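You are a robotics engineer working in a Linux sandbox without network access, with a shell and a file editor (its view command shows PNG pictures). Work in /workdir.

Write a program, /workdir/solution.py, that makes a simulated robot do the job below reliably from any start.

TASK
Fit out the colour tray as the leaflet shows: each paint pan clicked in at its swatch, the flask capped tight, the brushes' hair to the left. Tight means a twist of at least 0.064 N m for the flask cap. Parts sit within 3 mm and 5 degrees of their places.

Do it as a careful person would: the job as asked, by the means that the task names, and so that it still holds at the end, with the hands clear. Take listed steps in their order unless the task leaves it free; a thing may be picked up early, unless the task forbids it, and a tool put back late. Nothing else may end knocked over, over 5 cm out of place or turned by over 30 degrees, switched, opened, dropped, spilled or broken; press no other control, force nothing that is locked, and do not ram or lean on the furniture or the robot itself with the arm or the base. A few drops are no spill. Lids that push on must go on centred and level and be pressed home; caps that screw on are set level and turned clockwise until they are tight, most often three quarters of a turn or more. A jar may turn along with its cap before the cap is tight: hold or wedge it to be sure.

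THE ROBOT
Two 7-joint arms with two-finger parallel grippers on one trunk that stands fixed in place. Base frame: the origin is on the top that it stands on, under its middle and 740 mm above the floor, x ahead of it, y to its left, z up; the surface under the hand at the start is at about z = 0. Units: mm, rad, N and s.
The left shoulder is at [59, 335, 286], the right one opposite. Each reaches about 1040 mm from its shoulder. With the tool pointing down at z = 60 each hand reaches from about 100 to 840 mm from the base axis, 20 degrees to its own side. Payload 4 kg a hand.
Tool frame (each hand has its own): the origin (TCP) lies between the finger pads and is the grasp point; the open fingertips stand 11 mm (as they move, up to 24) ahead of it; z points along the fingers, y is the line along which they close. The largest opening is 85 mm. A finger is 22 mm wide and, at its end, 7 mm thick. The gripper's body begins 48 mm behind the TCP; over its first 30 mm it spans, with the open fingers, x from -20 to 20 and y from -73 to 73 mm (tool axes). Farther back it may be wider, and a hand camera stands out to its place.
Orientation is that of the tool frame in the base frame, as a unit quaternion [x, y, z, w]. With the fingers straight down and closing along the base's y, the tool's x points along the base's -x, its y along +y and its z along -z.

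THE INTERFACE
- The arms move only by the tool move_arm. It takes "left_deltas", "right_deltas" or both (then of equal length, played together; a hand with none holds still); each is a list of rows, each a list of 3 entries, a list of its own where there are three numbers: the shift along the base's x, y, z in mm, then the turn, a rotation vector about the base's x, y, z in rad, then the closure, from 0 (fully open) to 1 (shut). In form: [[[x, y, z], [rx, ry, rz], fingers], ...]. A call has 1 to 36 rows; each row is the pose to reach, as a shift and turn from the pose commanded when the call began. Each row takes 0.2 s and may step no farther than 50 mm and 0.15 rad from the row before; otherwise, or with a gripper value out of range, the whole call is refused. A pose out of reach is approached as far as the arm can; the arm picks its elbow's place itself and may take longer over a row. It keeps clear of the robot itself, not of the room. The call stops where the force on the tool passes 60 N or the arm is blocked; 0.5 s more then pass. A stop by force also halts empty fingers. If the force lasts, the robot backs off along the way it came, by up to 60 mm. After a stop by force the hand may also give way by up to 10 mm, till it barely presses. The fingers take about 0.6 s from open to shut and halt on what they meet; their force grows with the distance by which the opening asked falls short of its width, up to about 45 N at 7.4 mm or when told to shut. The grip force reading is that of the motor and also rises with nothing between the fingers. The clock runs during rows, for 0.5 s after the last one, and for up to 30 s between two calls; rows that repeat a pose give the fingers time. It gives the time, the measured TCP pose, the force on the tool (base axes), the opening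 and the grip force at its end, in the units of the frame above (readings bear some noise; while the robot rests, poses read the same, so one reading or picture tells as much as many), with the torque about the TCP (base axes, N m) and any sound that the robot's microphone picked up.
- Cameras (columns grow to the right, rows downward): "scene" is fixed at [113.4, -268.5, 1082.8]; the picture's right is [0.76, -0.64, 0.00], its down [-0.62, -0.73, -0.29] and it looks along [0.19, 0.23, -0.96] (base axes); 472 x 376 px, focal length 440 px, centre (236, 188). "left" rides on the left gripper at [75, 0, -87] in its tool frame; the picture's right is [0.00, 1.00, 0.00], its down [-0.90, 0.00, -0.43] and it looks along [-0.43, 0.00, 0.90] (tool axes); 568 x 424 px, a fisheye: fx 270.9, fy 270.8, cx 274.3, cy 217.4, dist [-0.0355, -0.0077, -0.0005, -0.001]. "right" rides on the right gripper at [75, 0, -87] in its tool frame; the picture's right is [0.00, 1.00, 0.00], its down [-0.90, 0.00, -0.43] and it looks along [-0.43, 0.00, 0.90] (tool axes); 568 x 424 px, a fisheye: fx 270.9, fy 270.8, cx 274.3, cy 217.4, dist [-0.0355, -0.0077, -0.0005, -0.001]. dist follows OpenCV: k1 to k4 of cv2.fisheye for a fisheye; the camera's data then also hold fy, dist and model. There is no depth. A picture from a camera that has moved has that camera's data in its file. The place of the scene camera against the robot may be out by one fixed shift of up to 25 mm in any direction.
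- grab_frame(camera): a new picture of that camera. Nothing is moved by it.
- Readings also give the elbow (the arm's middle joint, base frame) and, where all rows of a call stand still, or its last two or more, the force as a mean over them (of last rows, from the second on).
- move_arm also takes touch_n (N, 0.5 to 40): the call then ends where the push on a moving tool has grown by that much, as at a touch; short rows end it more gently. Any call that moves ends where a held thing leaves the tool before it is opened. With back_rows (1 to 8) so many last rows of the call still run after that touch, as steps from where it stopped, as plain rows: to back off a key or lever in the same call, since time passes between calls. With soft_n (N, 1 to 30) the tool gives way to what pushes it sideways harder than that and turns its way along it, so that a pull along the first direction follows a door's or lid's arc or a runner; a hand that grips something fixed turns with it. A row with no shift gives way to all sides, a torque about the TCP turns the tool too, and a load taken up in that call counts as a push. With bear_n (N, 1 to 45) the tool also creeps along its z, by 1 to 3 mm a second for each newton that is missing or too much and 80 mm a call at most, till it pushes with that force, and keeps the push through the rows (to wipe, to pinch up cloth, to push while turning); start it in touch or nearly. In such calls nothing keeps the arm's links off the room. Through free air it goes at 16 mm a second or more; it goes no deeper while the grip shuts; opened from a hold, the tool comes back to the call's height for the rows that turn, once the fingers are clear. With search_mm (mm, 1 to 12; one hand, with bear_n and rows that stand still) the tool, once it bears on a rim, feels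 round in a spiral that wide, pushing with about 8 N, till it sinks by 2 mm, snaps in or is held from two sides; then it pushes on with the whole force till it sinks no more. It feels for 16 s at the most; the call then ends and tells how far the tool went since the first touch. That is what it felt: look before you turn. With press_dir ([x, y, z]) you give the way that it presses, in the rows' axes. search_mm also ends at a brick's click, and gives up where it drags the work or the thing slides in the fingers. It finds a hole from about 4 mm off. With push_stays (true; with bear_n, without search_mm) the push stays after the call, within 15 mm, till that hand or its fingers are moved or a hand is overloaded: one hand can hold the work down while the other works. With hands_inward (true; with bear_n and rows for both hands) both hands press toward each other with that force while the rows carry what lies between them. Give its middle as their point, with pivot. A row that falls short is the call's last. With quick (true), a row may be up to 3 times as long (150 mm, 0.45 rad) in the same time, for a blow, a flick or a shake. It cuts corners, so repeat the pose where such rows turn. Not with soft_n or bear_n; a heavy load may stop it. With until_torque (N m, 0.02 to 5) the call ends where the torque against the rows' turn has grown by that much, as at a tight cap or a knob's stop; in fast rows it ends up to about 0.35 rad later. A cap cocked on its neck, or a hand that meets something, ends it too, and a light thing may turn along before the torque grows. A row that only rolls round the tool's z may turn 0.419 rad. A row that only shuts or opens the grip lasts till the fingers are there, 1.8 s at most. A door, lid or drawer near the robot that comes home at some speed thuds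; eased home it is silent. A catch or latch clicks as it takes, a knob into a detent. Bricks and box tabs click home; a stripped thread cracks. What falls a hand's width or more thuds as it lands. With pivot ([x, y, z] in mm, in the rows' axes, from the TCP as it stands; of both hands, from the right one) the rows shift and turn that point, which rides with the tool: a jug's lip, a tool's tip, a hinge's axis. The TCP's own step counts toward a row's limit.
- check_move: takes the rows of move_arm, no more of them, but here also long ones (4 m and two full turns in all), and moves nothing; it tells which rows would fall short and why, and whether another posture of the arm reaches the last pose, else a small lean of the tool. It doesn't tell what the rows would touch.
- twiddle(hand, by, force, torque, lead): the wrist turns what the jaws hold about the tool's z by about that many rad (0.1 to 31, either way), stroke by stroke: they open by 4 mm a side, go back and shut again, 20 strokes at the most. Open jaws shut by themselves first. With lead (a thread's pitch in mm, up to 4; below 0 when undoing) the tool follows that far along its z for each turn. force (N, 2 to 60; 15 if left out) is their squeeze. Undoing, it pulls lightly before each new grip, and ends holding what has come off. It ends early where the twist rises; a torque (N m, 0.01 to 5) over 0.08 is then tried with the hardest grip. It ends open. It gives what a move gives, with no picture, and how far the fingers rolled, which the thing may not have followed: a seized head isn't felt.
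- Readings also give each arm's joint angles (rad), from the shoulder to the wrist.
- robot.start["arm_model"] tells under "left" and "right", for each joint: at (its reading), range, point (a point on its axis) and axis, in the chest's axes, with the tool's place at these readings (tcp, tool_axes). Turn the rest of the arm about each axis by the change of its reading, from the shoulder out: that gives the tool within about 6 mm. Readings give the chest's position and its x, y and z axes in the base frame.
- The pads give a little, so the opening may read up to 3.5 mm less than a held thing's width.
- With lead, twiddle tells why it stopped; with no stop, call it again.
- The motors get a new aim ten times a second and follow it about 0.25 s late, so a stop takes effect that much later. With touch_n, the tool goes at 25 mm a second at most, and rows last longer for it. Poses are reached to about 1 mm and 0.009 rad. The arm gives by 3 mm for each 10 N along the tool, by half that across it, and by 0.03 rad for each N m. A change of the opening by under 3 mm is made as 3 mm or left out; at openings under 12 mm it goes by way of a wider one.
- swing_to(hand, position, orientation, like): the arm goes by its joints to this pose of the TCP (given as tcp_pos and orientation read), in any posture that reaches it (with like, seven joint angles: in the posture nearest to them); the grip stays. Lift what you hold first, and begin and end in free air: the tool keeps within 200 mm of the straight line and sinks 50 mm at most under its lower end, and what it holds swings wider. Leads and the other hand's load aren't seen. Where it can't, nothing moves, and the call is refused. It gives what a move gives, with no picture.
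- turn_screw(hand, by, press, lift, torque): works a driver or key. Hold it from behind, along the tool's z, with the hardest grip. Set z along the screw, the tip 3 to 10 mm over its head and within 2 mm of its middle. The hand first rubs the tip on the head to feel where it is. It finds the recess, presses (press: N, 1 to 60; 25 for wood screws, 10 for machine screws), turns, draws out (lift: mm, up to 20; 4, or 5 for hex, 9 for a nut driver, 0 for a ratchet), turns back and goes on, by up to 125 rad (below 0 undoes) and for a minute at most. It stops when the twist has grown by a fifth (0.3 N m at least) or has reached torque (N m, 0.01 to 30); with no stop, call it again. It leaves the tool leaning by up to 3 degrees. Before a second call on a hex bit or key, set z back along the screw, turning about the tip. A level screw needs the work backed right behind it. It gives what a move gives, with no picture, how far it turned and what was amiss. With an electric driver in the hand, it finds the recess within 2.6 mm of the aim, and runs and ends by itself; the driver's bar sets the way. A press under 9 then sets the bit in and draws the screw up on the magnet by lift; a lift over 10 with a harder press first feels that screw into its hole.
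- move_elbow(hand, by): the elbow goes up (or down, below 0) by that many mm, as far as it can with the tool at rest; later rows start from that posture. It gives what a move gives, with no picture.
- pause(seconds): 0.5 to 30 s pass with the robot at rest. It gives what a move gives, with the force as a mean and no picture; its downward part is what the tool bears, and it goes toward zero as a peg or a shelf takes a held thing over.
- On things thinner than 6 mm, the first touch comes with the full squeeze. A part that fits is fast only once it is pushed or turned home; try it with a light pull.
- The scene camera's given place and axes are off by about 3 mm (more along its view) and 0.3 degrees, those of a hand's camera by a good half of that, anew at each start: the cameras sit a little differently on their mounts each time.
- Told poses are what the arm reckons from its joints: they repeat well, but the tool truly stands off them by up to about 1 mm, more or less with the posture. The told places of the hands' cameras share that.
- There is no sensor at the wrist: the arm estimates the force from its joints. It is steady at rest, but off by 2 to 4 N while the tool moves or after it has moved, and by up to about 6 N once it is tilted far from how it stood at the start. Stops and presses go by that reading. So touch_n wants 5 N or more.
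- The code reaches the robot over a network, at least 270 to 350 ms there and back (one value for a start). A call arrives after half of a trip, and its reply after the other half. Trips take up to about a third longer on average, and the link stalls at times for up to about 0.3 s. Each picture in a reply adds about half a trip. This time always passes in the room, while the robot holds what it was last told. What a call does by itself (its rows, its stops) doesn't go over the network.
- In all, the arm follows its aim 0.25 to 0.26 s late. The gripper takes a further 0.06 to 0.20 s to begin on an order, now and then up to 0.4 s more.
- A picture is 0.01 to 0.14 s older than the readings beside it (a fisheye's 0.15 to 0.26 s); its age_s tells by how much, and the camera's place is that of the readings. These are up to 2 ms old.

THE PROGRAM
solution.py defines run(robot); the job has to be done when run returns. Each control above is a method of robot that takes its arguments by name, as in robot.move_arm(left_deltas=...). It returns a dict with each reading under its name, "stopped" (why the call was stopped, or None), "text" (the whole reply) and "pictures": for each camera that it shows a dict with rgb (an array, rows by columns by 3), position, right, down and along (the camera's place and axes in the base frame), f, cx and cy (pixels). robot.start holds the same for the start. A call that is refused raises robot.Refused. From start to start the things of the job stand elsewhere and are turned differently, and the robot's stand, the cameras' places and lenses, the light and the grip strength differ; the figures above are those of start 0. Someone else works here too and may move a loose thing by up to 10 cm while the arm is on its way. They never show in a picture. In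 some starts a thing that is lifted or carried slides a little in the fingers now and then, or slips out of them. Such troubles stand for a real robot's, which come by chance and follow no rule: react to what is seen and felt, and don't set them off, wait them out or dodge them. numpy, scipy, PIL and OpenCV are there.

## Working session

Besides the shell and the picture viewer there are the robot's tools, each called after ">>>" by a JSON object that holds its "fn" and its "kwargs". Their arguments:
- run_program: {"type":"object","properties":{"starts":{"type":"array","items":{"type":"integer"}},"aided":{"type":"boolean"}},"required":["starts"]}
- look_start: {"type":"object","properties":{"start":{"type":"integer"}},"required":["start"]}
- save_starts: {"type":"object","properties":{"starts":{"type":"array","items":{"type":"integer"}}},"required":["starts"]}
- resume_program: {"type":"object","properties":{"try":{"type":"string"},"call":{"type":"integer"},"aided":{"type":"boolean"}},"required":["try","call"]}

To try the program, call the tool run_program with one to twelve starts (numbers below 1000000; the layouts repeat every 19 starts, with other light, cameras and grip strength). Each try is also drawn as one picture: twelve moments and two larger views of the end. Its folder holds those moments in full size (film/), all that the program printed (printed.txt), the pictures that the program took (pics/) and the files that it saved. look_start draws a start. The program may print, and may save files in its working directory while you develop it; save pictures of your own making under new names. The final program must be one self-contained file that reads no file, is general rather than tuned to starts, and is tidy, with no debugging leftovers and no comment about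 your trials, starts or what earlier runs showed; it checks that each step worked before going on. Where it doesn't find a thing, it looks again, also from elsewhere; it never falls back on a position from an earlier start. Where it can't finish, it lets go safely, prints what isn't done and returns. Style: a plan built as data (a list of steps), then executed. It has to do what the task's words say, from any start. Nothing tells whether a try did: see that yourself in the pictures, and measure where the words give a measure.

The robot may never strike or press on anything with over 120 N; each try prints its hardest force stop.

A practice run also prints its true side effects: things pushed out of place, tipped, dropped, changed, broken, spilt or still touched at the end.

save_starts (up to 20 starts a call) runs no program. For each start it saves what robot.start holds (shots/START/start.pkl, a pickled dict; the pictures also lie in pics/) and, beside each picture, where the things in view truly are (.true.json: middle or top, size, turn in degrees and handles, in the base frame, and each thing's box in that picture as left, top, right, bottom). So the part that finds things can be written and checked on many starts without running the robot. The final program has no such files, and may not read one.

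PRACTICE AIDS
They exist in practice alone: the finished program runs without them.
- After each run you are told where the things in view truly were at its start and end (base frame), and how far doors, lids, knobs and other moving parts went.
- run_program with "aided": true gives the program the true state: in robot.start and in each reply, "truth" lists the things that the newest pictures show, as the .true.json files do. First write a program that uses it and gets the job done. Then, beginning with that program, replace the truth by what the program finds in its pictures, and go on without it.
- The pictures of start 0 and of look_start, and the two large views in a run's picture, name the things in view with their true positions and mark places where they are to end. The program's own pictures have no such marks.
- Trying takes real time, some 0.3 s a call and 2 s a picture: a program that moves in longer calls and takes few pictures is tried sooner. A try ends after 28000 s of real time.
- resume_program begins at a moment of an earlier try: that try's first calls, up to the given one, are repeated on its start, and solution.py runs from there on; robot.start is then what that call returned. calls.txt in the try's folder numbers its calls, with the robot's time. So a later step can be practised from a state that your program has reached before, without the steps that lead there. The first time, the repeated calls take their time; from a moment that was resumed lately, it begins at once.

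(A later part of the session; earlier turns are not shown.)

```bash
cd /workdir && wc -l src/*.py && cat dev/build.sh && cat src/a_head.py src/b_model.py
```

```text
   71 src/a_head.py
  161 src/b_model.py
  125 src/c_view.py
  283 src/d_find.py
  239 src/e_arm.py
  289 src/f_bench.py
  614 src/g_job.py
 1782 total
#!/bin/sh
# dev/build.sh [extra files]: solution.py with logging;  dev/build.sh final: without
cd /workdir
if [ "$1" = final ]; then cat src/*.py > solution.py; else cat src/*.py dev/wrap.py "$@" > solution.py; fi
python -c "import ast;ast.parse(open('solution.py').read())"
"""Fits out the colour tray: pans, eraser, tile, cups, flask, cap and brushes, in the leaflet's order.

Units are mm, rad, N and s. The tray's own axes are X to the leaflet's right and Y to its back.
"""
import contextlib
import functools
import itertools
import math
import re
from dataclasses import dataclass, field, replace

import cv2
import numpy as np
from scipy.optimize import linear_sum_assignment
from scipy.spatial.transform import Rotation as Rot

DEG = math.pi / 180
UP = np.array([0.0, 0.0, 1.0])


def unit(angle):
    return np.array([math.cos(angle), math.sin(angle), 0.0])


def about_z(angle):
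    return Rot.from_rotvec(angle * UP)


def wrap(angle, period=2 * math.pi):
    return (angle + period / 2) % period - period / 2


def heading(vector):
    return math.atan2(vector[1], vector[0])


def apart(a, b):
    """Distance as seen from above."""
    return math.hypot(a[0] - b[0], a[1] - b[1])


@dataclass
class Pose:
    place: np.ndarray
    turn: Rot

    @staticmethod
    def flat(x, y, z, yaw):
        return Pose(np.array([x, y, z], float), about_z(yaw))

    @property
    def yaw(self):
        return heading(self.turn.apply([1.0, 0, 0]))

    def at(self, points):
        return self.place + self.turn.apply(np.array(points, float))

    def inverse(self):
        return Pose(-self.turn.inv().apply(self.place), self.turn.inv())

    def __mul__(self, other):
        return Pose(self.at(other.place), self.turn * other.turn)

    def moved(self, shift=(0, 0, 0), spin=(0, 0, 0)):
        return Pose(self.place + np.array(shift, float), Rot.from_rotvec(spin) * self.turn)


def raised(pose, height):
    return pose.moved(max(0.0, height - pose.place[2]) * UP)


# ---------------------------------------------------------------- the kit

TRAY = (316, 194)
PLATE, FLOOR = 19.0, 14.0    # heights of the tray's white plate and of its wells' floors
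RAIL_TOP, NOTCH = 34.0, 25.0
RACK = 11.5                  # the height at which the brushes are laid out
RAILS = (-90, -12)
EITHER, BRIGHT, DARK, WARM = range(4)    # an outline's inside against its outside
OUTWARD = np.array([(0, 0, 0), (-1, -1, -1), (1, 1, 1), (-1, 0, 1)])    # how red, green and blue then change
NEAR, FAR = 1, -1            # an edge counts only where both of its faces are turned to the camera, or just one


def edge(point, outward, inside=EITHER, half=0, other=UP):
    """A point of an edge between two faces, with their normals."""
    return (*point, *outward, inside, half, *other)


def outline(z, size, inside=EITHER, half=0, middle=(0, 0), spacing=3.0):
    """Edges along a level circle (one size) or rectangle (two)."""
    if len(size) == 1:
        angles = np.linspace(0, 2 * math.pi, int(math.pi * size[0] / spacing), endpoint=False)
        places = [(angle, size[0] / 2, 0) for angle in angles]
    else:
        places = [(k * math.pi / 2, size[k % 2] / 2, t) for k, length in enumerate(np.tile(size[::-1], 2) - 4)
                  for t in np.linspace(-length / 2, length / 2, max(2, int(length / spacing) + 1))]
    return np.array([edge((*middle, z) + depth * unit(angle) + t * unit(angle + math.pi / 2), unit(angle), inside, half)
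                     for angle, depth, t in places])


def barrel(stations):
    """The silhouette of a brass part that lies on its side, from rows of place along x, radius and axis height."""
    def radial(angle):
        return np.roll(unit(angle), 1)

    rows = []
    for angle in np.radians(range(0, 360, 15)):
        for k, (x, radius, height) in enumerate(stations):
            point = (x, 0, height) + radius * radial(angle)
            if k in (0, len(stations) - 1):
                rows.append(edge(point, (np.sign(x), 0, 0), WARM, FAR, radial(angle)))
            else:
                rows.append(edge(point, radial(angle - 7.5 * DEG), WARM, FAR, radial(angle + 7.5 * DEG)))
    return np.array(rows)


def patch(z, size, middle=(0, 0)):
    """Points spread over a level rectangle."""
    x, y = np.meshgrid(np.linspace(-0.5, 0.5, 7) * size[0], np.linspace(-0.5, 0.5, 7) * size[1])
    return np.stack([x.ravel() + middle[0], y.ravel() + middle[1], np.full(x.size, z)], 1)


def brush_edges():
    """The handle's sides and end, and both ends of the ferrule; the hair points along -x."""
    sides = [edge((x, 4.5 * side, 4.5), (0, side, 0)) for x in range(-22, 48, 4) for side in (-1, 1)]
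    ends = [edge((x, y, z), (way, 0, 0), inside) for y in np.linspace(-1.5, 1.5, 6)
            for x, z, way, inside in ((-53.2, 7.5, -1, BRIGHT), (-25, 8.5, 1, BRIGHT), (75, 5, 1, EITHER))]
    return np.array(sides + ends, float)


@dataclass(eq=False)
class Kind:
    """A sort of part, in one way of resting on the table. Its own origin is the middle of its foot."""
    name: str
    size: tuple          # seen from above: a diameter, or lengths along its x and y
    height: float        # of the top that is seen from above
    symmetry: int        # how many turns about z leave it the same
    edges: np.ndarray
    face: np.ndarray     # points that show its colour
    tips: float          # how far over its foot the fingertips end when it is gripped
    well: tuple = ()
    warm: np.ndarray = None          # points that are brass or brown
    warmth: float = 0.3              # their saturation, at least
    brightness: tuple = (0.2, 9)     # of the face, against the table
    saturation: float = 1.0          # at most
    mottle: float = 1.0              # at most
    turned: 'Kind' = None            # if it has tipped over: what it becomes when its x is turned upward

    @property
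    def round(self):
        return len(self.size) == 1

    @property
    def long(self):
        return self.size[0] > 80

    @property
    def radius(self):
        return np.linalg.norm(self.size) / 2

    @property
    def top(self):
        return self.edges[:, 2].max()

    def halo(self):
        """Points all round it, a little way off."""
        return outline(self.height, tuple(length + 22 for length in self.size), spacing=5)[:, :3]


PAN = Kind('pan', (19, 30), 11, 2,
           np.vstack([outline(11, (16.5, 27.5), DARK, spacing=2), outline(11, (19.2, 30.2), BRIGHT, spacing=2)]),
           patch(11, (10, 17)), 7.0, (19.8, 30.8), mottle=0.15)
ERASER = Kind('eraser', (22, 34), 16, 2, outline(15.7, (22, 34), spacing=2), patch(16, (13, 22)), 7.5, (23.2, 35.2),
              brightness=(1.3, 2.6), saturation=0.25, mottle=0.05)
TILE = Kind('tile', (100, 48), 15, 2,
            np.vstack([outline(14.3, (99.5, 47.5), EITHER, FAR), outline(0.7, (99.5, 47.5), EITHER, NEAR)]),
            patch(15, (80, 36)), 7.0, (101.3, 49.1), brightness=(1.5, 9), saturation=0.2)
CUP = Kind('cup', (37.5,), 28, 12,
           np.vstack([outline(27.3, (37.2,), WARM, FAR, spacing=2), outline(28, (37.2,), BRIGHT, NEAR, spacing=2),
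                      outline(0.5, (32,), WARM, NEAR, spacing=2)]),
           patch(28, (22, 22)), 12.0, (33.1,), warm=patch(28, (22, 22)))
FLASK = Kind('flask', (34, 34), 42, 4,
             np.vstack([outline(41.5, (33.7, 33.7), EITHER, FAR), outline(52, (18,), BRIGHT, spacing=2),
                        outline(0.5, (33.7, 33.7), DARK, NEAR)]),
             outline(42, (27, 27), spacing=2)[:, :3], 18.0, (35.2, 35.2),
             warm=patch(52, (11, 11)), brightness=(0, 1.5), saturation=0.5)
CAP = Kind('cap', (25.5,), 13, 12,
           np.vstack([outline(12.7, (25.3,), spacing=2), outline(0.3, (25.5,), DARK, NEAR)]),
           patch(13, (14, 14)), 3.0, warm=patch(13, (14, 14)), mottle=0.085)
BRUSH = Kind('brush', (150, 9), 9, 1, brush_edges(), patch(5, (70, 5), (15, 0)), 0.5,
             warm=patch(5, (6, 1), (-58, 0)), warmth=0.1)


def tipped(turned, size, height, symmetry=1, edges=None, **changes):
    """A part that has tipped over. One that lies on its side has its top toward +x."""
    edges = outline(height - 0.3, size, spacing=2) if edges is None else edges
    face = patch(height, (0.55 * size[0], 0.55 * size[-1]))
    brass = face if turned.warm is not None else None
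    return replace(turned, **{**dict(size=size, height=height, symmetry=symmetry, edges=edges, face=face, warm=brass,
                                     tips=max(3.0, height / 2 - 6), turned=turned), **changes})


WHITE = dict(brightness=(1.4, 9), saturation=0.18)
PAN_SIDE = tipped(PAN, (11, 30), 19, **WHITE)
CUP_SIDE = tipped(CUP, (28, 35), 35, edges=barrel([(x, 16 + max(0, x - 7) / 2.7, 17.3 + x / 11) for x in np.linspace(-14, 14, 13)]))
CAP_SIDE = tipped(CAP, (13, 25.5), 25.5, edges=barrel([(x, 12.7, 12.7) for x in np.linspace(-6.5, 6.5, 8)]), mottle=1)
TIPPED = [PAN_SIDE, tipped(PAN, (11, 19), 30, **WHITE), tipped(PAN_SIDE, (19, 30), 11, 2),
          tipped(ERASER, (16, 34), 22, 2), tipped(ERASER, (16, 22), 34, 2),
          CUP_SIDE, tipped(CUP_SIDE, (33,), 28, 12), CAP_SIDE, tipped(CAP_SIDE, (25.5,), 13, 12),
          tipped(FLASK, (42, 34), 34, warm=patch(25, (3, 8), (28, 0)))]

# Hue (degrees), saturation and brightness against the grey table.
PAINTS = {
    'yellow': (51, 0.51, 1.62), 'orange': (25, 0.54, 1.6), 'red': (2, 0.68, 1.65), 'pink': (336, 0.36, 1.58),
    'purple': (270, 0.60, 1.54), 'blue': (227, 0.59, 1.5), 'teal': (185, 0.61, 1.48), 'green': (100, 0.61, 1.25),
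    'buff': (37, 0.31, 1.58), 'umber': (19, 0.55, 0.98), 'grey': (217, 0.13, 1.2), 'black': (220, 0.17, 0.46)}

PAN_WELLS = [(-132 + 29 * k, y) for y in (55, 1) for k in range(6)]
SWATCHES = [(x, 83.4 if y > 30 else -22.4) for x, y in PAN_WELLS]
WELLS = {**{well: PAN for well in PAN_WELLS},
         (62, 2): ERASER, (94, -60): TILE, (122, 60): CUP, (122, 2): CUP, (62, 60): FLASK}


def tray_edges(filled):
    parts = [outline(PLATE, (306.4, 184.3), BRIGHT, spacing=7)]
    parts += [outline(PLATE, kind.well, DARK, middle=well, spacing=6)
              for well, kind in WELLS.items() if well not in filled]
    parts += [outline(PLATE, (21.8, 9.8), DARK, middle=swatch, spacing=8) for swatch in SWATCHES]
    return np.vstack(parts)
```

```bash
cd /workdir && cat src/g_job.py
```

```text
# ---------------------------------------------------------------- seating a held part

TIGHT = 0.064    # N m
PITCH = 2.5      # of the cap's thread


class Flaw(Exception):
    """A part has been left at its place, but not as it should be."""


def lower_in(arm, goal, force):
    """Lines up over the goal and goes down till the part touches."""
    arm.move([goal.moved(10 * UP), goal.moved(-3 * UP)], touch_n=force)
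    if arm.width < arm.opening + 2:
        raise Mishap('it slipped out of the fingers')


def above(arm, goal):
    return arm.pose.place[2] - goal.place[2]


def feel_round(arm, force):
    """For a part that has come down on the rim."""
    arm.move([arm.pose] * 3, bear_n=force, search_mm=3.5)


def press(arm, force):
    arm.move([arm.pose.moved(-40 * UP)], touch_n=force)


def lay_in(arm, goal):
    """For a part that drops into its well or notch."""
    lower_in(arm, goal, 7)
    if 1.6 < above(arm, goal) < 7:
        feel_round(arm, 10)
    if above(arm, goal) > 1.6:
        return False
    arm.let_go()
    return True


def click_in(arm, goal):
    """For a pan. If it doesn't snap in while it is held, the fingertips press it home."""
    arm.clicked = False
    lower_in(arm, goal, 8)
    if 2.8 < above(arm, goal) < 7 and not arm.clicked:
        feel_round(arm, 20)
    if not arm.clicked:
        if above(arm, goal) > 2.8:
            return False
        press(arm, 18)
    arm.let_go()
    for force in (20, 32):
        if not arm.clicked:
            arm.grip(12)
            press(arm, force)
            arm.rise(20)
    if not arm.clicked:
        raise Flaw('it lies in its well, but no click was heard')
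    return True


def twist_held(arm):
    """Turns the cap on a little with a firm grip, and measures the twist as the torque that goes on opening."""
    opening, slack = arm.opening, arm.reading('moment')[2]
    arm.grip(CAP.size[0] - 8)
    for _ in range(4):
        arm.move([arm.pose.moved(spin=-0.1 * UP)] * 2)
        if arm.reading('moment')[2] - slack > 2.5 * TIGHT:
            break
    loaded = arm.reading('moment')[2]
    arm.grip(opening)
    return loaded - arm.reading('moment')[2]


def twiddle(arm, by, **options):
    arm.reply = arm.robot.twiddle(hand=arm.side, by=by, force=25, **options)
    arm.opening = arm.width
    return abs(float(re.search(r'fingers rolled: (\S+)', arm.reply['text'])[1]))


def screw_on(arm, goal):
    """For the cap. One that jams at once or never comes tight is undone again."""
    lower_in(arm, goal, 6)
    if above(arm, goal) > 6.5:
        feel_round(arm, 8)
    if above(arm, goal) > 6.5:
        return False
    rolled = 0.0
    for _ in range(3):
        rolled += twiddle(arm, 13, torque=2 * TIGHT, lead=PITCH)
        if arm.reply['stopped'] and twist_held(arm) > 1.5 * TIGHT:
            if rolled < 2.5:
                break
            arm.let_go()
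            return True
    twiddle(arm, -min(rolled + 2, 13), lead=-PITCH)
    arm.grip(CAP.size[0] - 8)
    return False


# ---------------------------------------------------------------- the plan

@dataclass(eq=False)
class Step:
    name: str
    kind: Kind
    well: tuple          # where on the tray it belongs
    level: float         # the height of its foot there
    seat: object         # the function that seats it
    colour: tuple = None
    needs: str = None    # a step without which it can't be taken
    done: bool = False   # whether the part is at its place
    fault: str = 'not begun'

    @property
    def kinds(self):
        return [self.kind] + [kind for kind in TIPPED if kind.name == self.kind.name]

    def off_colour(self, sighting):
        if self.colour is None:
            return 0.0
        miss = np.linalg.norm(sighting.tint - tint_of(*self.colour))
        if sighting.kind is PAN and sighting.close and np.linalg.norm(PALETTE - sighting.tint, axis=1).min() < miss - 0.08:
            return 1.0
        return 0.8 * math.tanh(5 * miss ** 2)

    def likeness(self, sighting):
        return sighting.quality - self.off_colour(sighting) if sighting.kind.name == self.kind.name else 0.0


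def make_plan(paints):
    """The leaflet's steps, in its order."""
    return [*(Step(f'{paint} pan', PAN, well, FLOOR, click_in, PAINTS[paint]) for paint, well in zip(paints, PAN_WELLS)),
            Step('eraser', ERASER, (62, 2), FLOOR, lay_in),
            Step('mixing tile', TILE, (94, -60), FLOOR, lay_in),
            Step('back cup', CUP, (122, 60), FLOOR, lay_in),
            Step('front cup', CUP, (122, 2), FLOOR, lay_in),
            Step('flask', FLASK, (62, 60), FLOOR, lay_in),
            Step('flask cap', CAP, (62, 60), FLOOR + FLASK.height, screw_on, needs='flask'),
            Step('red brush', BRUSH, (-54, -50), NOTCH, lay_in, (4, 0.62, 1)),
            Step('blue brush', BRUSH, (-54, -78), NOTCH, lay_in, (219, 0.58, 1))]


# Bearing toward the middle, radius, height, roll and lean of the poses from which a hand looks the table over.
LOOKOUTS = [(-10, 240, 240, 35, 0), (-10, 240, 240, 70, -10), (40, 300, 190, 70, 25), (50, 300, 190, 105, 0),
            (10, 300, 240, 180, 10)]
MORE_LOOKOUTS = [(5, 390, 240, 35, 5), (10, 250, 190, 35, 25), (70, 260, 190, 35, 25), (40, 420, 240, 35, 0),
                 (80, 240, 200, 105, 0), (0, 330, 200, 270, 10), (0, 240, 200, 90, -15), (20, 400, 220, 150, 10)]
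TRAVEL = 110.0    # an empty hand's height on its way
DETOUR = 12.0     # the cost of setting a part down on the way, on the scale of Bench.awkwardness


# ---------------------------------------------------------------- doing it

@dataclass(eq=False)
class Hold:
    """A way to grip a part: the tool's pose in the part's axes, and the width that the fingers meet."""
    tool: Pose
    width: float
    lean: float
    final: bool          # whether the part can be seated, or a tipped one turned over, when held like this
    over: Pose = None    # for turning it over: the axes that it then has, in those that it has now
    cost: float = 2.5    # on the scale of Bench.awkwardness
    slack: float = 13    # how much wider the fingers stand as they come down

    @property
    def opening(self):
        return self.width + self.slack


def turning_holds(kind):
    """Leaning grips from which the hand can swing the part over its foot's edge, till it settles by itself."""
    length, width = kind.size[0], kind.size[-1]
    across = about_z(math.pi / 2 if abs(kind.turned.size[-1] - width) > 5 else 0)
    hinge = Pose(np.array([-length / 2, 0, 0]), Rot.from_rotvec([0, 74 * DEG, 0]))
    over = hinge * Pose(np.array([-kind.height / 2, 0, 0]), across)
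    for yaw, lean in ((0, 42), (0, 36), (180, -32), (180, -38)):
        turn = tool_turn(yaw * DEG, lean * DEG)
        ahead = turn.apply(UP)
        tips = np.maximum(kind.height / 2 * UP + 6 * ahead, [1.5 - length / 2 - 11 * ahead[2], 0, 1.5 - 11 * ahead[0]])
        for way in range(kind.symmetry):
            spin = Pose.flat(0, 0, 0, 2 * math.pi * way / kind.symmetry)
            yield Hold(spin * Pose(tips - fingertips(width) * ahead, turn), width, lean * DEG, True, spin * over)


@functools.cache
def holds(kind):
    """Upright grips in the part's middle and, for awkward places, leaning, off-centre, high and narrow ones."""
    found = list(turning_holds(kind)) if kind.turned else []
    leans = () if kind.name == 'brush' else np.radians([-8, -16, -23, -30, -36, -42])
    offset = 0.28 * kind.size[0] if kind.long else 9
    styles = [*itertools.product([0], (0, -offset, offset), (0, 3), (0, 7)), *((lean, 0, 0, 0) for lean in leans)]
    for lean, aside, higher, narrower in styles:
        for quarters in np.arange(0, 4, 0.25 if kind.round else 2 if kind.turned is FLASK else 1):
            width = kind.size[0 if kind.round or quarters % 2 else 1]
            turn = tool_turn(quarters * math.pi / 2, lean)
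            tips = max(kind.tips, 1.5 + 11 * math.sin(-lean)) if lean else kind.tips + higher
            final = not (lean or aside or higher or narrower or kind.turned) and width == kind.size[-1]
            if width < 65:
                tool = Pose(tips * UP + turn.apply([aside, 0, -fingertips(width)]), turn)
                cost = 4 * abs(lean) + 3.6 * bool(aside) + higher + 0.5 * narrower
                found.append(Hold(tool, width, lean, final, cost=cost, slack=13 - narrower))
    return found


def alike(tool, other):
    """Whether the fingers stand at the same places for these two poses."""
    return apart(tool.place, other.place) < 6 and abs(wrap(tool.yaw - other.yaw, math.pi)) < 15 * DEG


class Job:
    def __init__(self, robot):
        self.arms = [Arm(robot, 'right'), Arm(robot, 'left')]
        self.arm = self.arms[1]      # the one at work; the other one is parked
        self.bench = Bench()
        self.hold = None             # how it holds a part, if it does
        self.held = None             # that part's pose in the tool's axes
        self.taken = None            # the sighting of that part where it was taken
        self.mishaps = {}            # where the last one with such a part was, by its kind and colour
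        self.lookouts = []           # those from which no hand has looked since the last mishap
        self.unseen = None           # where the last close look showed nothing

    def route_to(self, goal, height, opening, then=()):
        if self.arm.twisted:
            self.park()
        self.arm.mind_elbow()
        return self.bench.safe_route(self.arm, goal, height, opening, then)

    def park(self):
        """Takes the hand up and out of the way, where there is room to untwist the arm."""
        arm = self.arm
        roll = arm.outward * np.clip(math.degrees(arm.polar(arm.pose)[3]), 25, 335)
        goal = arm.station(0, *(UPRIGHT if arm.twisted else PARKING), roll, 0)
        if np.linalg.norm(goal.place - arm.pose.place) > 10:
            arm.mind_elbow()
            arm.travel(self.bench.safe_route(arm, goal, TRAVEL + 40, arm.opening) or arm.route(goal, 300))
        if arm.twisted and arm.pose.place[2] > 300:
            arm.swing_to(arm.station(0, *PARKING, roll, 0))

    def switch_to(self, arm):
        if arm is not self.arm:
            self.park()
            self.arm = arm

    def look_from(self, arm, lookout):
        """A list of the one view from there, or an empty one if the hand can't go there."""
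        self.switch_to(arm)
        route = self.route_to(arm.station(*lookout), TRAVEL + 40, OPEN)
        if route is None:
            return []
        arm.travel(route, OPEN)
        return [arm.look()]

    def survey(self):
        """Looks the table over with both hands, sets their cameras right by the tray, and makes the plan."""
        bench, everything = self.bench, []
        for arm in self.arms:
            views, seen = [], []
            for lookout in LOOKOUTS + MORE_LOOKOUTS:
                views += self.look_from(arm, lookout)
                if views and lookout[0] > 0 and bench.follow_tray(views[-1]):
                    fits = [(view, refit_tray(view, bench.tray, ())) for view in views]
                    seen = [(view, fit) for view, fit in fits if fit and fit.share > 0.75]
                if len(views) >= len(LOOKOUTS) and len(seen) >= 2:
                    break
            if seen:
                arm.mount, bench.tray = calibrate(*zip(*seen))
            for view in views:
                view.set_mount(arm.mount)
            everything += views
        if bench.tray is None:
            raise Mishap('the tray was not found')
        bench.plan = make_plan(bench.read_swatches(everything))
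        bench.take_in(everything)
        bench.draw_chart(everything)

    def look_at(self, place, offset):
        """A list of the one view of a place from over it, so far to one side, or an empty one."""
        arm, eye, ways = self.arm, place * [1, 1, 0] + offset + 260 * UP, []
        for spin, spare in itertools.product(np.radians(range(-135, 181, 45)), np.radians([-12, 0, 12])):
            yaw = yaw_and_lean(arm.pose.turn)[0] + spin
            turn = tool_turn(yaw, 4 * DEG + spare + math.atan2(unit(yaw) @ offset, eye[2]))
            pose = Pose(eye - turn.apply(CAMERA), turn)
            roll = abs(arm.polar(pose)[3] - arm.polar(arm.pose)[3])
            ways.append((self.bench.awkwardness(arm, pose, OPEN, []) + roll + 8 * abs(spare), pose))
        for cost, pose in sorted(ways, key=lambda way: way[0])[:4]:
            route = self.route_to(pose, TRAVEL, OPEN) if cost < 15 else None
            if route:
                arm.travel(route, OPEN)
                return [arm.look()]
        return []

    def search(self, step, place):
        """Looks at a place from all sides for the step's part, which may have tipped over or lie on something."""
        views = []
        for arm in sorted(self.arms, key=lambda arm: apart(arm.shoulder, place) - 250 * (arm is self.arm)):
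            if len(views) < 4:
                self.switch_to(arm)
                for offset in (0 * UP, *(80 * unit(degrees * DEG) for degrees in range(45, 360, 90))):
                    views += self.look_at(place, offset)
        if views:
            self.bench.follow_tray(views[0])
            self.bench.take_in(views)
            self.bench.take_in_fallen(step, views, place)

    def places_to_search(self, step):
        """At the last mishap with such a part, and round about."""
        middle = self.mishaps.get((step.kind, step.colour))
        places = [] if middle is None else [middle, *(middle + 170 * unit(k * math.pi / 3) for k in range(6))]
        return [place for place in places if self.bench.chart.room(place[None])[0] > -40]

    def renew_lookouts(self):
        self.lookouts = [(arm, lookout) for arm in self.arms for lookout in MORE_LOOKOUTS + LOOKOUTS
                         if self.bench.awkwardness(arm, arm.station(*lookout), OPEN, []) < 6]

    def locate(self, step):
        """The step's part; if it is missing or in doubt, the hands look for it from elsewhere."""
        places, checks = self.places_to_search(step), 3
        while True:
            thing = self.bench.things().get(step)
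            if thing and not (thing.doubtful and checks and self.lookouts):
                return thing
            if thing:
                checks -= 1
                self.lookouts.sort(key=lambda way: apart(way[0].station(*way[1]).at([75, 0, 220]), thing.pose.place))
            elif places:
                self.search(step, places.pop(0))
                continue
            elif self.lookouts:
                self.lookouts.sort(key=lambda way: way[0] is not self.arm)
            else:
                raise Mishap('it was not found')
            self.bench.take_in(self.look_from(*self.lookouts.pop(0)))

    def ways_home(self, arm, step, blocks):
        """The final holds that the arm can take at the step's well, each with its cost."""
        home, ways = self.bench.home(step), []
        for hold in filter(lambda hold: hold.final, holds(step.kind)):
            tool = home * hold.tool
            cost = self.bench.awkwardness(arm, tool, hold.width + 11, blocks)
            if cost < math.inf:
                ways.append((cost + 0.02 * apart(tool.at([75, 0, 0]), self.bench.tray.place), hold))
        return ways

    def ranked(self, ways, arm, step, hold, start):
        """Those of the ways home that suit a part which is held like this and comes from that pose, best first."""
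        roll, home = arm.polar(start)[3], self.bench.home(step)
        return sorted(((cost + 0.3 * abs(arm.polar(home * way.tool)[3] - roll), way) for cost, way in ways
                       if hold.final and (step.kind is not BRUSH or way is hold)), key=lambda row: row[0])

    def ways_to_take(self, step, pose, blocks, homes, candidates, detour):
        """Rows of cost, arm and hold for taking a part at this pose, and whether it can then go straight home."""
        for arm, ways in homes.items():
            roll = arm.polar(arm.pose)[3]
            for hold in candidates:
                tool = pose * hold.tool
                cost = self.bench.awkwardness(arm, tool, hold.opening, blocks)
                if cost < math.inf:
                    cost += 0.3 * abs(arm.polar(tool)[3] - roll) + 2 * (arm is not self.arm) + hold.cost
                    if hold.over:
                        yield cost, arm, hold, False
                    else:
                        onward = min((row[0] for row in self.ranked(ways, arm, step, hold, tool)), default=math.inf)
                        yield cost + min(onward, detour), arm, hold, onward < detour

    def choose(self, step, thing, failed, detour):
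        """The hold for taking the part, whether it can then go straight home, and the route to over the part."""
        def cost(way):
            return way[0] + sum(4 * (same == way[1:3]) + 5 * alike(tool, thing.pose * way[2].tool)
                                for same, tool in failed)

        kind, blocks = thing.kind, self.bench.blocks(but=thing)
        homes = {arm: self.ways_home(arm, step, blocks) for arm in self.arms}
        options = self.ways_to_take(step, thing.pose, blocks, homes, holds(kind), detour)
        for _, arm, hold, direct in sorted(options, key=cost)[:40]:
            self.switch_to(arm)
            tool = thing.pose * hold.tool
            clear = max(kind.top + 18, tallest(blocks, [tool], 60) + 8 - thing.pose.place[2])
            route = self.route_to(tool.moved((clear - kind.tips) * UP), TRAVEL, hold.opening, then=[tool])
            if route:
                return hold, direct, route
        self.bench.forget(thing)
        raise Mishap('no hand can take it')

    def look_closely(self, step, thing):
        """The part as it is seen from just over it, or as a search saw it where that look has failed before."""
        bench, proof = self.bench, 0.6 if thing.doubtful else 0.4
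        seen = sight(self.arm.look(), thing.kind, thing.pose, (7, 7, 10), proof=proof)
        if seen is None and self.unseen is not None and apart(self.unseen, thing.pose.place) < 6:
            return thing
        if seen is None:
            self.unseen = thing.pose.place
            raise Mishap('it is not where it was seen')
        seen.votes, seen.tint = [seen.share] * 2, thing.tint if thing.kind.turned else seen.tint
        bench.sightings.append(seen)
        if step.colour and bench.things().get(step) is not seen:
            raise Mishap('from near, this is another one')
        bench.forget(seen)
        return seen

    def pick(self, step, thing, hold):
        self.bench.forget(thing)
        self.taken = thing if thing.rough else self.look_closely(step, thing)
        arm, kind, pose = self.arm, thing.kind, self.taken.pose
        tool = pose * hold.tool
        arm.move([tool.moved(min(kind.top - kind.tips + 6, 30) * UP), tool], touch_n=12)
        if above(arm, tool) > (6 if thing.rough else 2.5):
            raise Mishap('the fingers met something on the way down')
        arm.grip(0.0 if thing.rough else max(0.0, hold.width - 8))
        if thing.rough and arm.width > 5:
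            hold = replace(hold, width=arm.width)
        if not -4 < arm.width - hold.width < 1.5:
            arm.grip(hold.opening)
            raise Mishap('the fingers did not close on it')
        landed = pose.inverse() * arm.pose
        across = hold.tool.turn.apply([0, 1.0, 0])
        self.hold, self.held = hold, Pose(landed.place - (landed.place @ across) * across, hold.tool.turn).inverse()
        arm.load = with_radius(self.held.at(outline(kind.top / 2, kind.size, spacing=40)[:, :3]), kind.top / 2)

    def carry(self, step, goal, level):
        """Carries the part, clear of what is on the way, till it hangs over the goal with its foot at that level.

        Tells whether there was a way.
        """
        arm, tool, blocks = self.arm, goal * self.held.inverse(), self.bench.blocks()
        hang, radius = tool.place[2] - goal.place[2], step.kind.radius + 50 + 120 * abs(self.hold.lean)
        route, height = arm.route(tool, TRAVEL), -1.0
        while route and height < (needed := max(level, tallest(blocks, route, radius) + 12) + 15 * bool(self.hold.over)):
            height = needed
            route = self.route_to(raised(tool, level + hang), height + hang, self.hold.width, then=[tool])
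        if route:
            arm.follow(route)
        if not self.holding:
            raise Mishap('it slipped out of the fingers')
        return bool(route)

    @property
    def holding(self):
        return self.hold is not None and abs(self.arm.width - self.hold.width) < 5

    def check_held(self, view, step):
        """Follows the part if it has slid in the fingers."""
        tool = self.arm.pose
        view.gap = 1.03 * self.hold.width + 1
        freedoms = np.hstack([tool.turn.apply(np.eye(3)[:2]), np.zeros((2, 3))])
        fit = fit_edges(view, step.kind.edges, tool * self.held, np.array([5, 1.5]), freedoms)
        if fit.share > 0.6 and np.linalg.norm(fit.pose.place - (tool * self.held).place) > 2.3:
            self.held = tool.inverse() * fit.pose

    def carry_over_well(self, step):
        arm, bench = self.arm, self.bench
        level = max(block.pose.place[2] + block.height for block in bench.tray_blocks()) + 5
        for _, way in self.ranked(self.ways_home(arm, step, bench.blocks()), arm, step, self.hold, arm.pose):
            self.hold, self.held = way, self.held * Pose(np.zeros(3), self.hold.tool.turn * way.tool.turn.inv())
            if self.carry(step, bench.home(step), level):
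                return
        raise Mishap('this hand cannot bring it to its place')

    def bring_home(self, step):
        arm, bench = self.arm, self.bench
        for _ in range(4):
            self.carry_over_well(step)
            expected, view = bench.home(step), arm.look()
            if not bench.follow_tray(view):
                arm.rise(90)
                if not bench.follow_tray(arm.look()):
                    break
                continue
            self.check_held(view, step)
            home = bench.home(step)
            if apart(home.place, expected.place) < 10 and abs(wrap(home.yaw - expected.yaw)) < 5 * DEG:
                if step.seat(arm, home * self.held.inverse()):
                    return
                break
        raise Mishap('it could not be seated')

    def free_spots(self, radius, blocks, homes):
        """Rows of cost and place on the bare table, within reach of an arm that can seat the part."""
        chart = self.bench.chart
        spots = np.array([(x, y, 5) for x in range(100, 560, 20) for y in range(-460, 461, 20)], float)

        def stretch(arm, least):
            distance = np.hypot(*(spots - arm.shoulder).T[:2])
            return 0.2 * np.maximum(0, least - distance) + 0.04 * np.maximum(0, distance - 560)

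        efforts = {arm: min((cost for cost, _ in ways), default=math.inf) for arm, ways in homes.items()}
        takers = [arm for arm in self.arms if efforts[arm] <= min(efforts.values()) + 4]
        room = np.minimum(least_gaps(blocks + ROBOT, with_radius(spots, radius)), chart.room(spots) - radius)
        costs = (0.3 * np.maximum(0, 35 - room) + 0.05 * np.maximum(0, 100 - chart.read(chart.to_tall, spots))
                 + np.min([stretch(arm, 275) + 2 * (arm is not self.arm) for arm in takers], axis=0)
                 + stretch(self.arm, 150) + 0.003 * np.linalg.norm(spots - self.arm.pose.place, axis=1))
        found = []
        for k in np.argsort(costs):
            if room[k] > 8 and len(found) < 14 and all(apart(spots[k], other) > 45 for _, other in found):
                found.append((costs[k], spots[k]))
        return found

    def resting_poses(self, step, kind):
        """Poses at which the held part can be set down as that kind, first those with the easiest way on."""
        arm, blocks, rows = self.arm, self.bench.blocks(), []
        roll, final = arm.polar(arm.pose)[3], [hold for hold in holds(kind) if hold.final]
        homes = {taker: self.ways_home(taker, step, blocks) for taker in self.arms}

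        def effort(goal):
            tool = goal * self.held.inverse()
            return self.bench.awkwardness(arm, tool, self.hold.opening, blocks) + 0.5 * abs(arm.polar(tool)[3] - roll)

        for cost, spot in self.free_spots(step.kind.radius + 15 * bool(self.hold.over), blocks, homes):
            goals = sorted((Pose.flat(*spot[:2], 0, yaw) for yaw in np.radians(range(0, 360, 30))), key=effort)
            for goal in goals[:5 if kind.turned or self.hold.over else 1]:
                onward = min((way[0] for way in self.ways_to_take(step, goal, blocks, homes, final, 3 * DETOUR)), default=99)
                rows.append((cost + effort(goal) + onward, goal))
        return [goal for cost, goal in sorted(rows, key=lambda row: row[0]) if cost < math.inf][:25]

    def lay_down(self, level=0.0):
        """Lowers the held part till it stands on what is under it, and lets go."""
        arm = self.arm
        for force in (6, 12):
            gap = (arm.pose * self.held).place[2] - level
            if gap > 3:
                arm.move([arm.pose.moved(-(gap + 3) * UP)], touch_n=force)
        arm.let_go()
        self.hold = None

    def set_down(self, step):
        """Sets the held part on the table, to be taken anew; with a grip meant for it, a quarter turn over."""
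        taken, held, over = self.taken, self.held, self.hold.over
        kind = taken.kind.turned if over else taken.kind
        self.held = held * over if over else held
        goal = next((goal for goal in self.resting_poses(step, kind) if self.carry(step, goal, 20)), None)
        if goal is None:
            kind, goal, self.held = taken.kind, taken.pose, held
            if not self.carry(step, goal, goal.place[2] + 20):
                raise Mishap('there is no room to set it down')
        self.lay_down(goal.place[2])
        if taken.rough or (over and not kind.turned):
            self.search(step, goal.place)
        else:
            self.bench.sightings.append(replace(taken, kind=kind, pose=goal))

    def free_hand(self):
        """Lets go of whatever is in the hand, and lifts it clear."""
        arm = self.arm
        if self.holding:
            self.lay_down()
        elif arm.pose.place[2] < TRAVEL and arm.opening < arm.width - 2:
            arm.let_go()
        self.hold, arm.load = None, NO_LOAD
        arm.move([raised(arm.pose, TRAVEL)])

    def recover(self, step, place):
        """Frees the hand and, unless the part could be set down, searches where it lay or where it was lost."""
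        if self.holding:
            self.arm.rise(15)
        if self.holding:
            with contextlib.suppress(Mishap):
                return self.set_down(step)
        if self.hold:
            lost = self.arm.pose.at([0, 0, 20])
            place = lost + (place - lost) * 40 / max(40, apart(place, lost))
        self.mishaps[step.kind, step.colour] = place
        self.free_hand()
        self.renew_lookouts()
        self.search(step, place)

    def carry_out(self, step):
        """Gets the step done if it can be done; its fault tells what is left amiss."""
        failed, detour = [], DETOUR
        for _ in range(12):
            thing, hold = self.locate(step), None
            try:
                hold, direct, route = self.choose(step, thing, failed, 0 if thing.rough else detour)
                self.arm.follow(route, hold.opening)
                self.pick(step, thing, hold)
                if direct:
                    self.bring_home(step)
                    self.hold, step.done, step.fault = None, True, None
                    return
                self.set_down(step)
                detour += 0 if hold.over or thing.rough else DETOUR
            except Flaw as flaw:
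                self.hold, step.done, step.fault = None, True, str(flaw)
                return
            except Mishap as mishap:
                step.fault = str(mishap)
                failed += [((self.arm, hold), thing.pose * hold.tool)] if hold else []
                self.recover(step, thing.pose.place)

    def work(self):
        """Goes through the plan, and once more through what is left of it."""
        for _ in range(2):
            self.renew_lookouts()
            for step in self.bench.plan:
                if not step.done and all(other.done for other in self.bench.plan if other.name == step.needs):
                    try:
                        self.carry_out(step)
                    except Mishap as mishap:
                        step.fault = str(mishap)
                        self.free_hand()


def run(robot):
    job = Job(robot)
    for stage in (job.survey, job.work, job.free_hand, job.park):
        try:
            stage()
        except (Mishap, robot.Refused) as trouble:
            print(f'Stopped: {trouble}')
    if not job.bench.plan:
        print('Not done: the whole job')
    for step in job.bench.plan:
        if step.fault:
            print(f'Not done: {step.name} ({step.fault})')
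```

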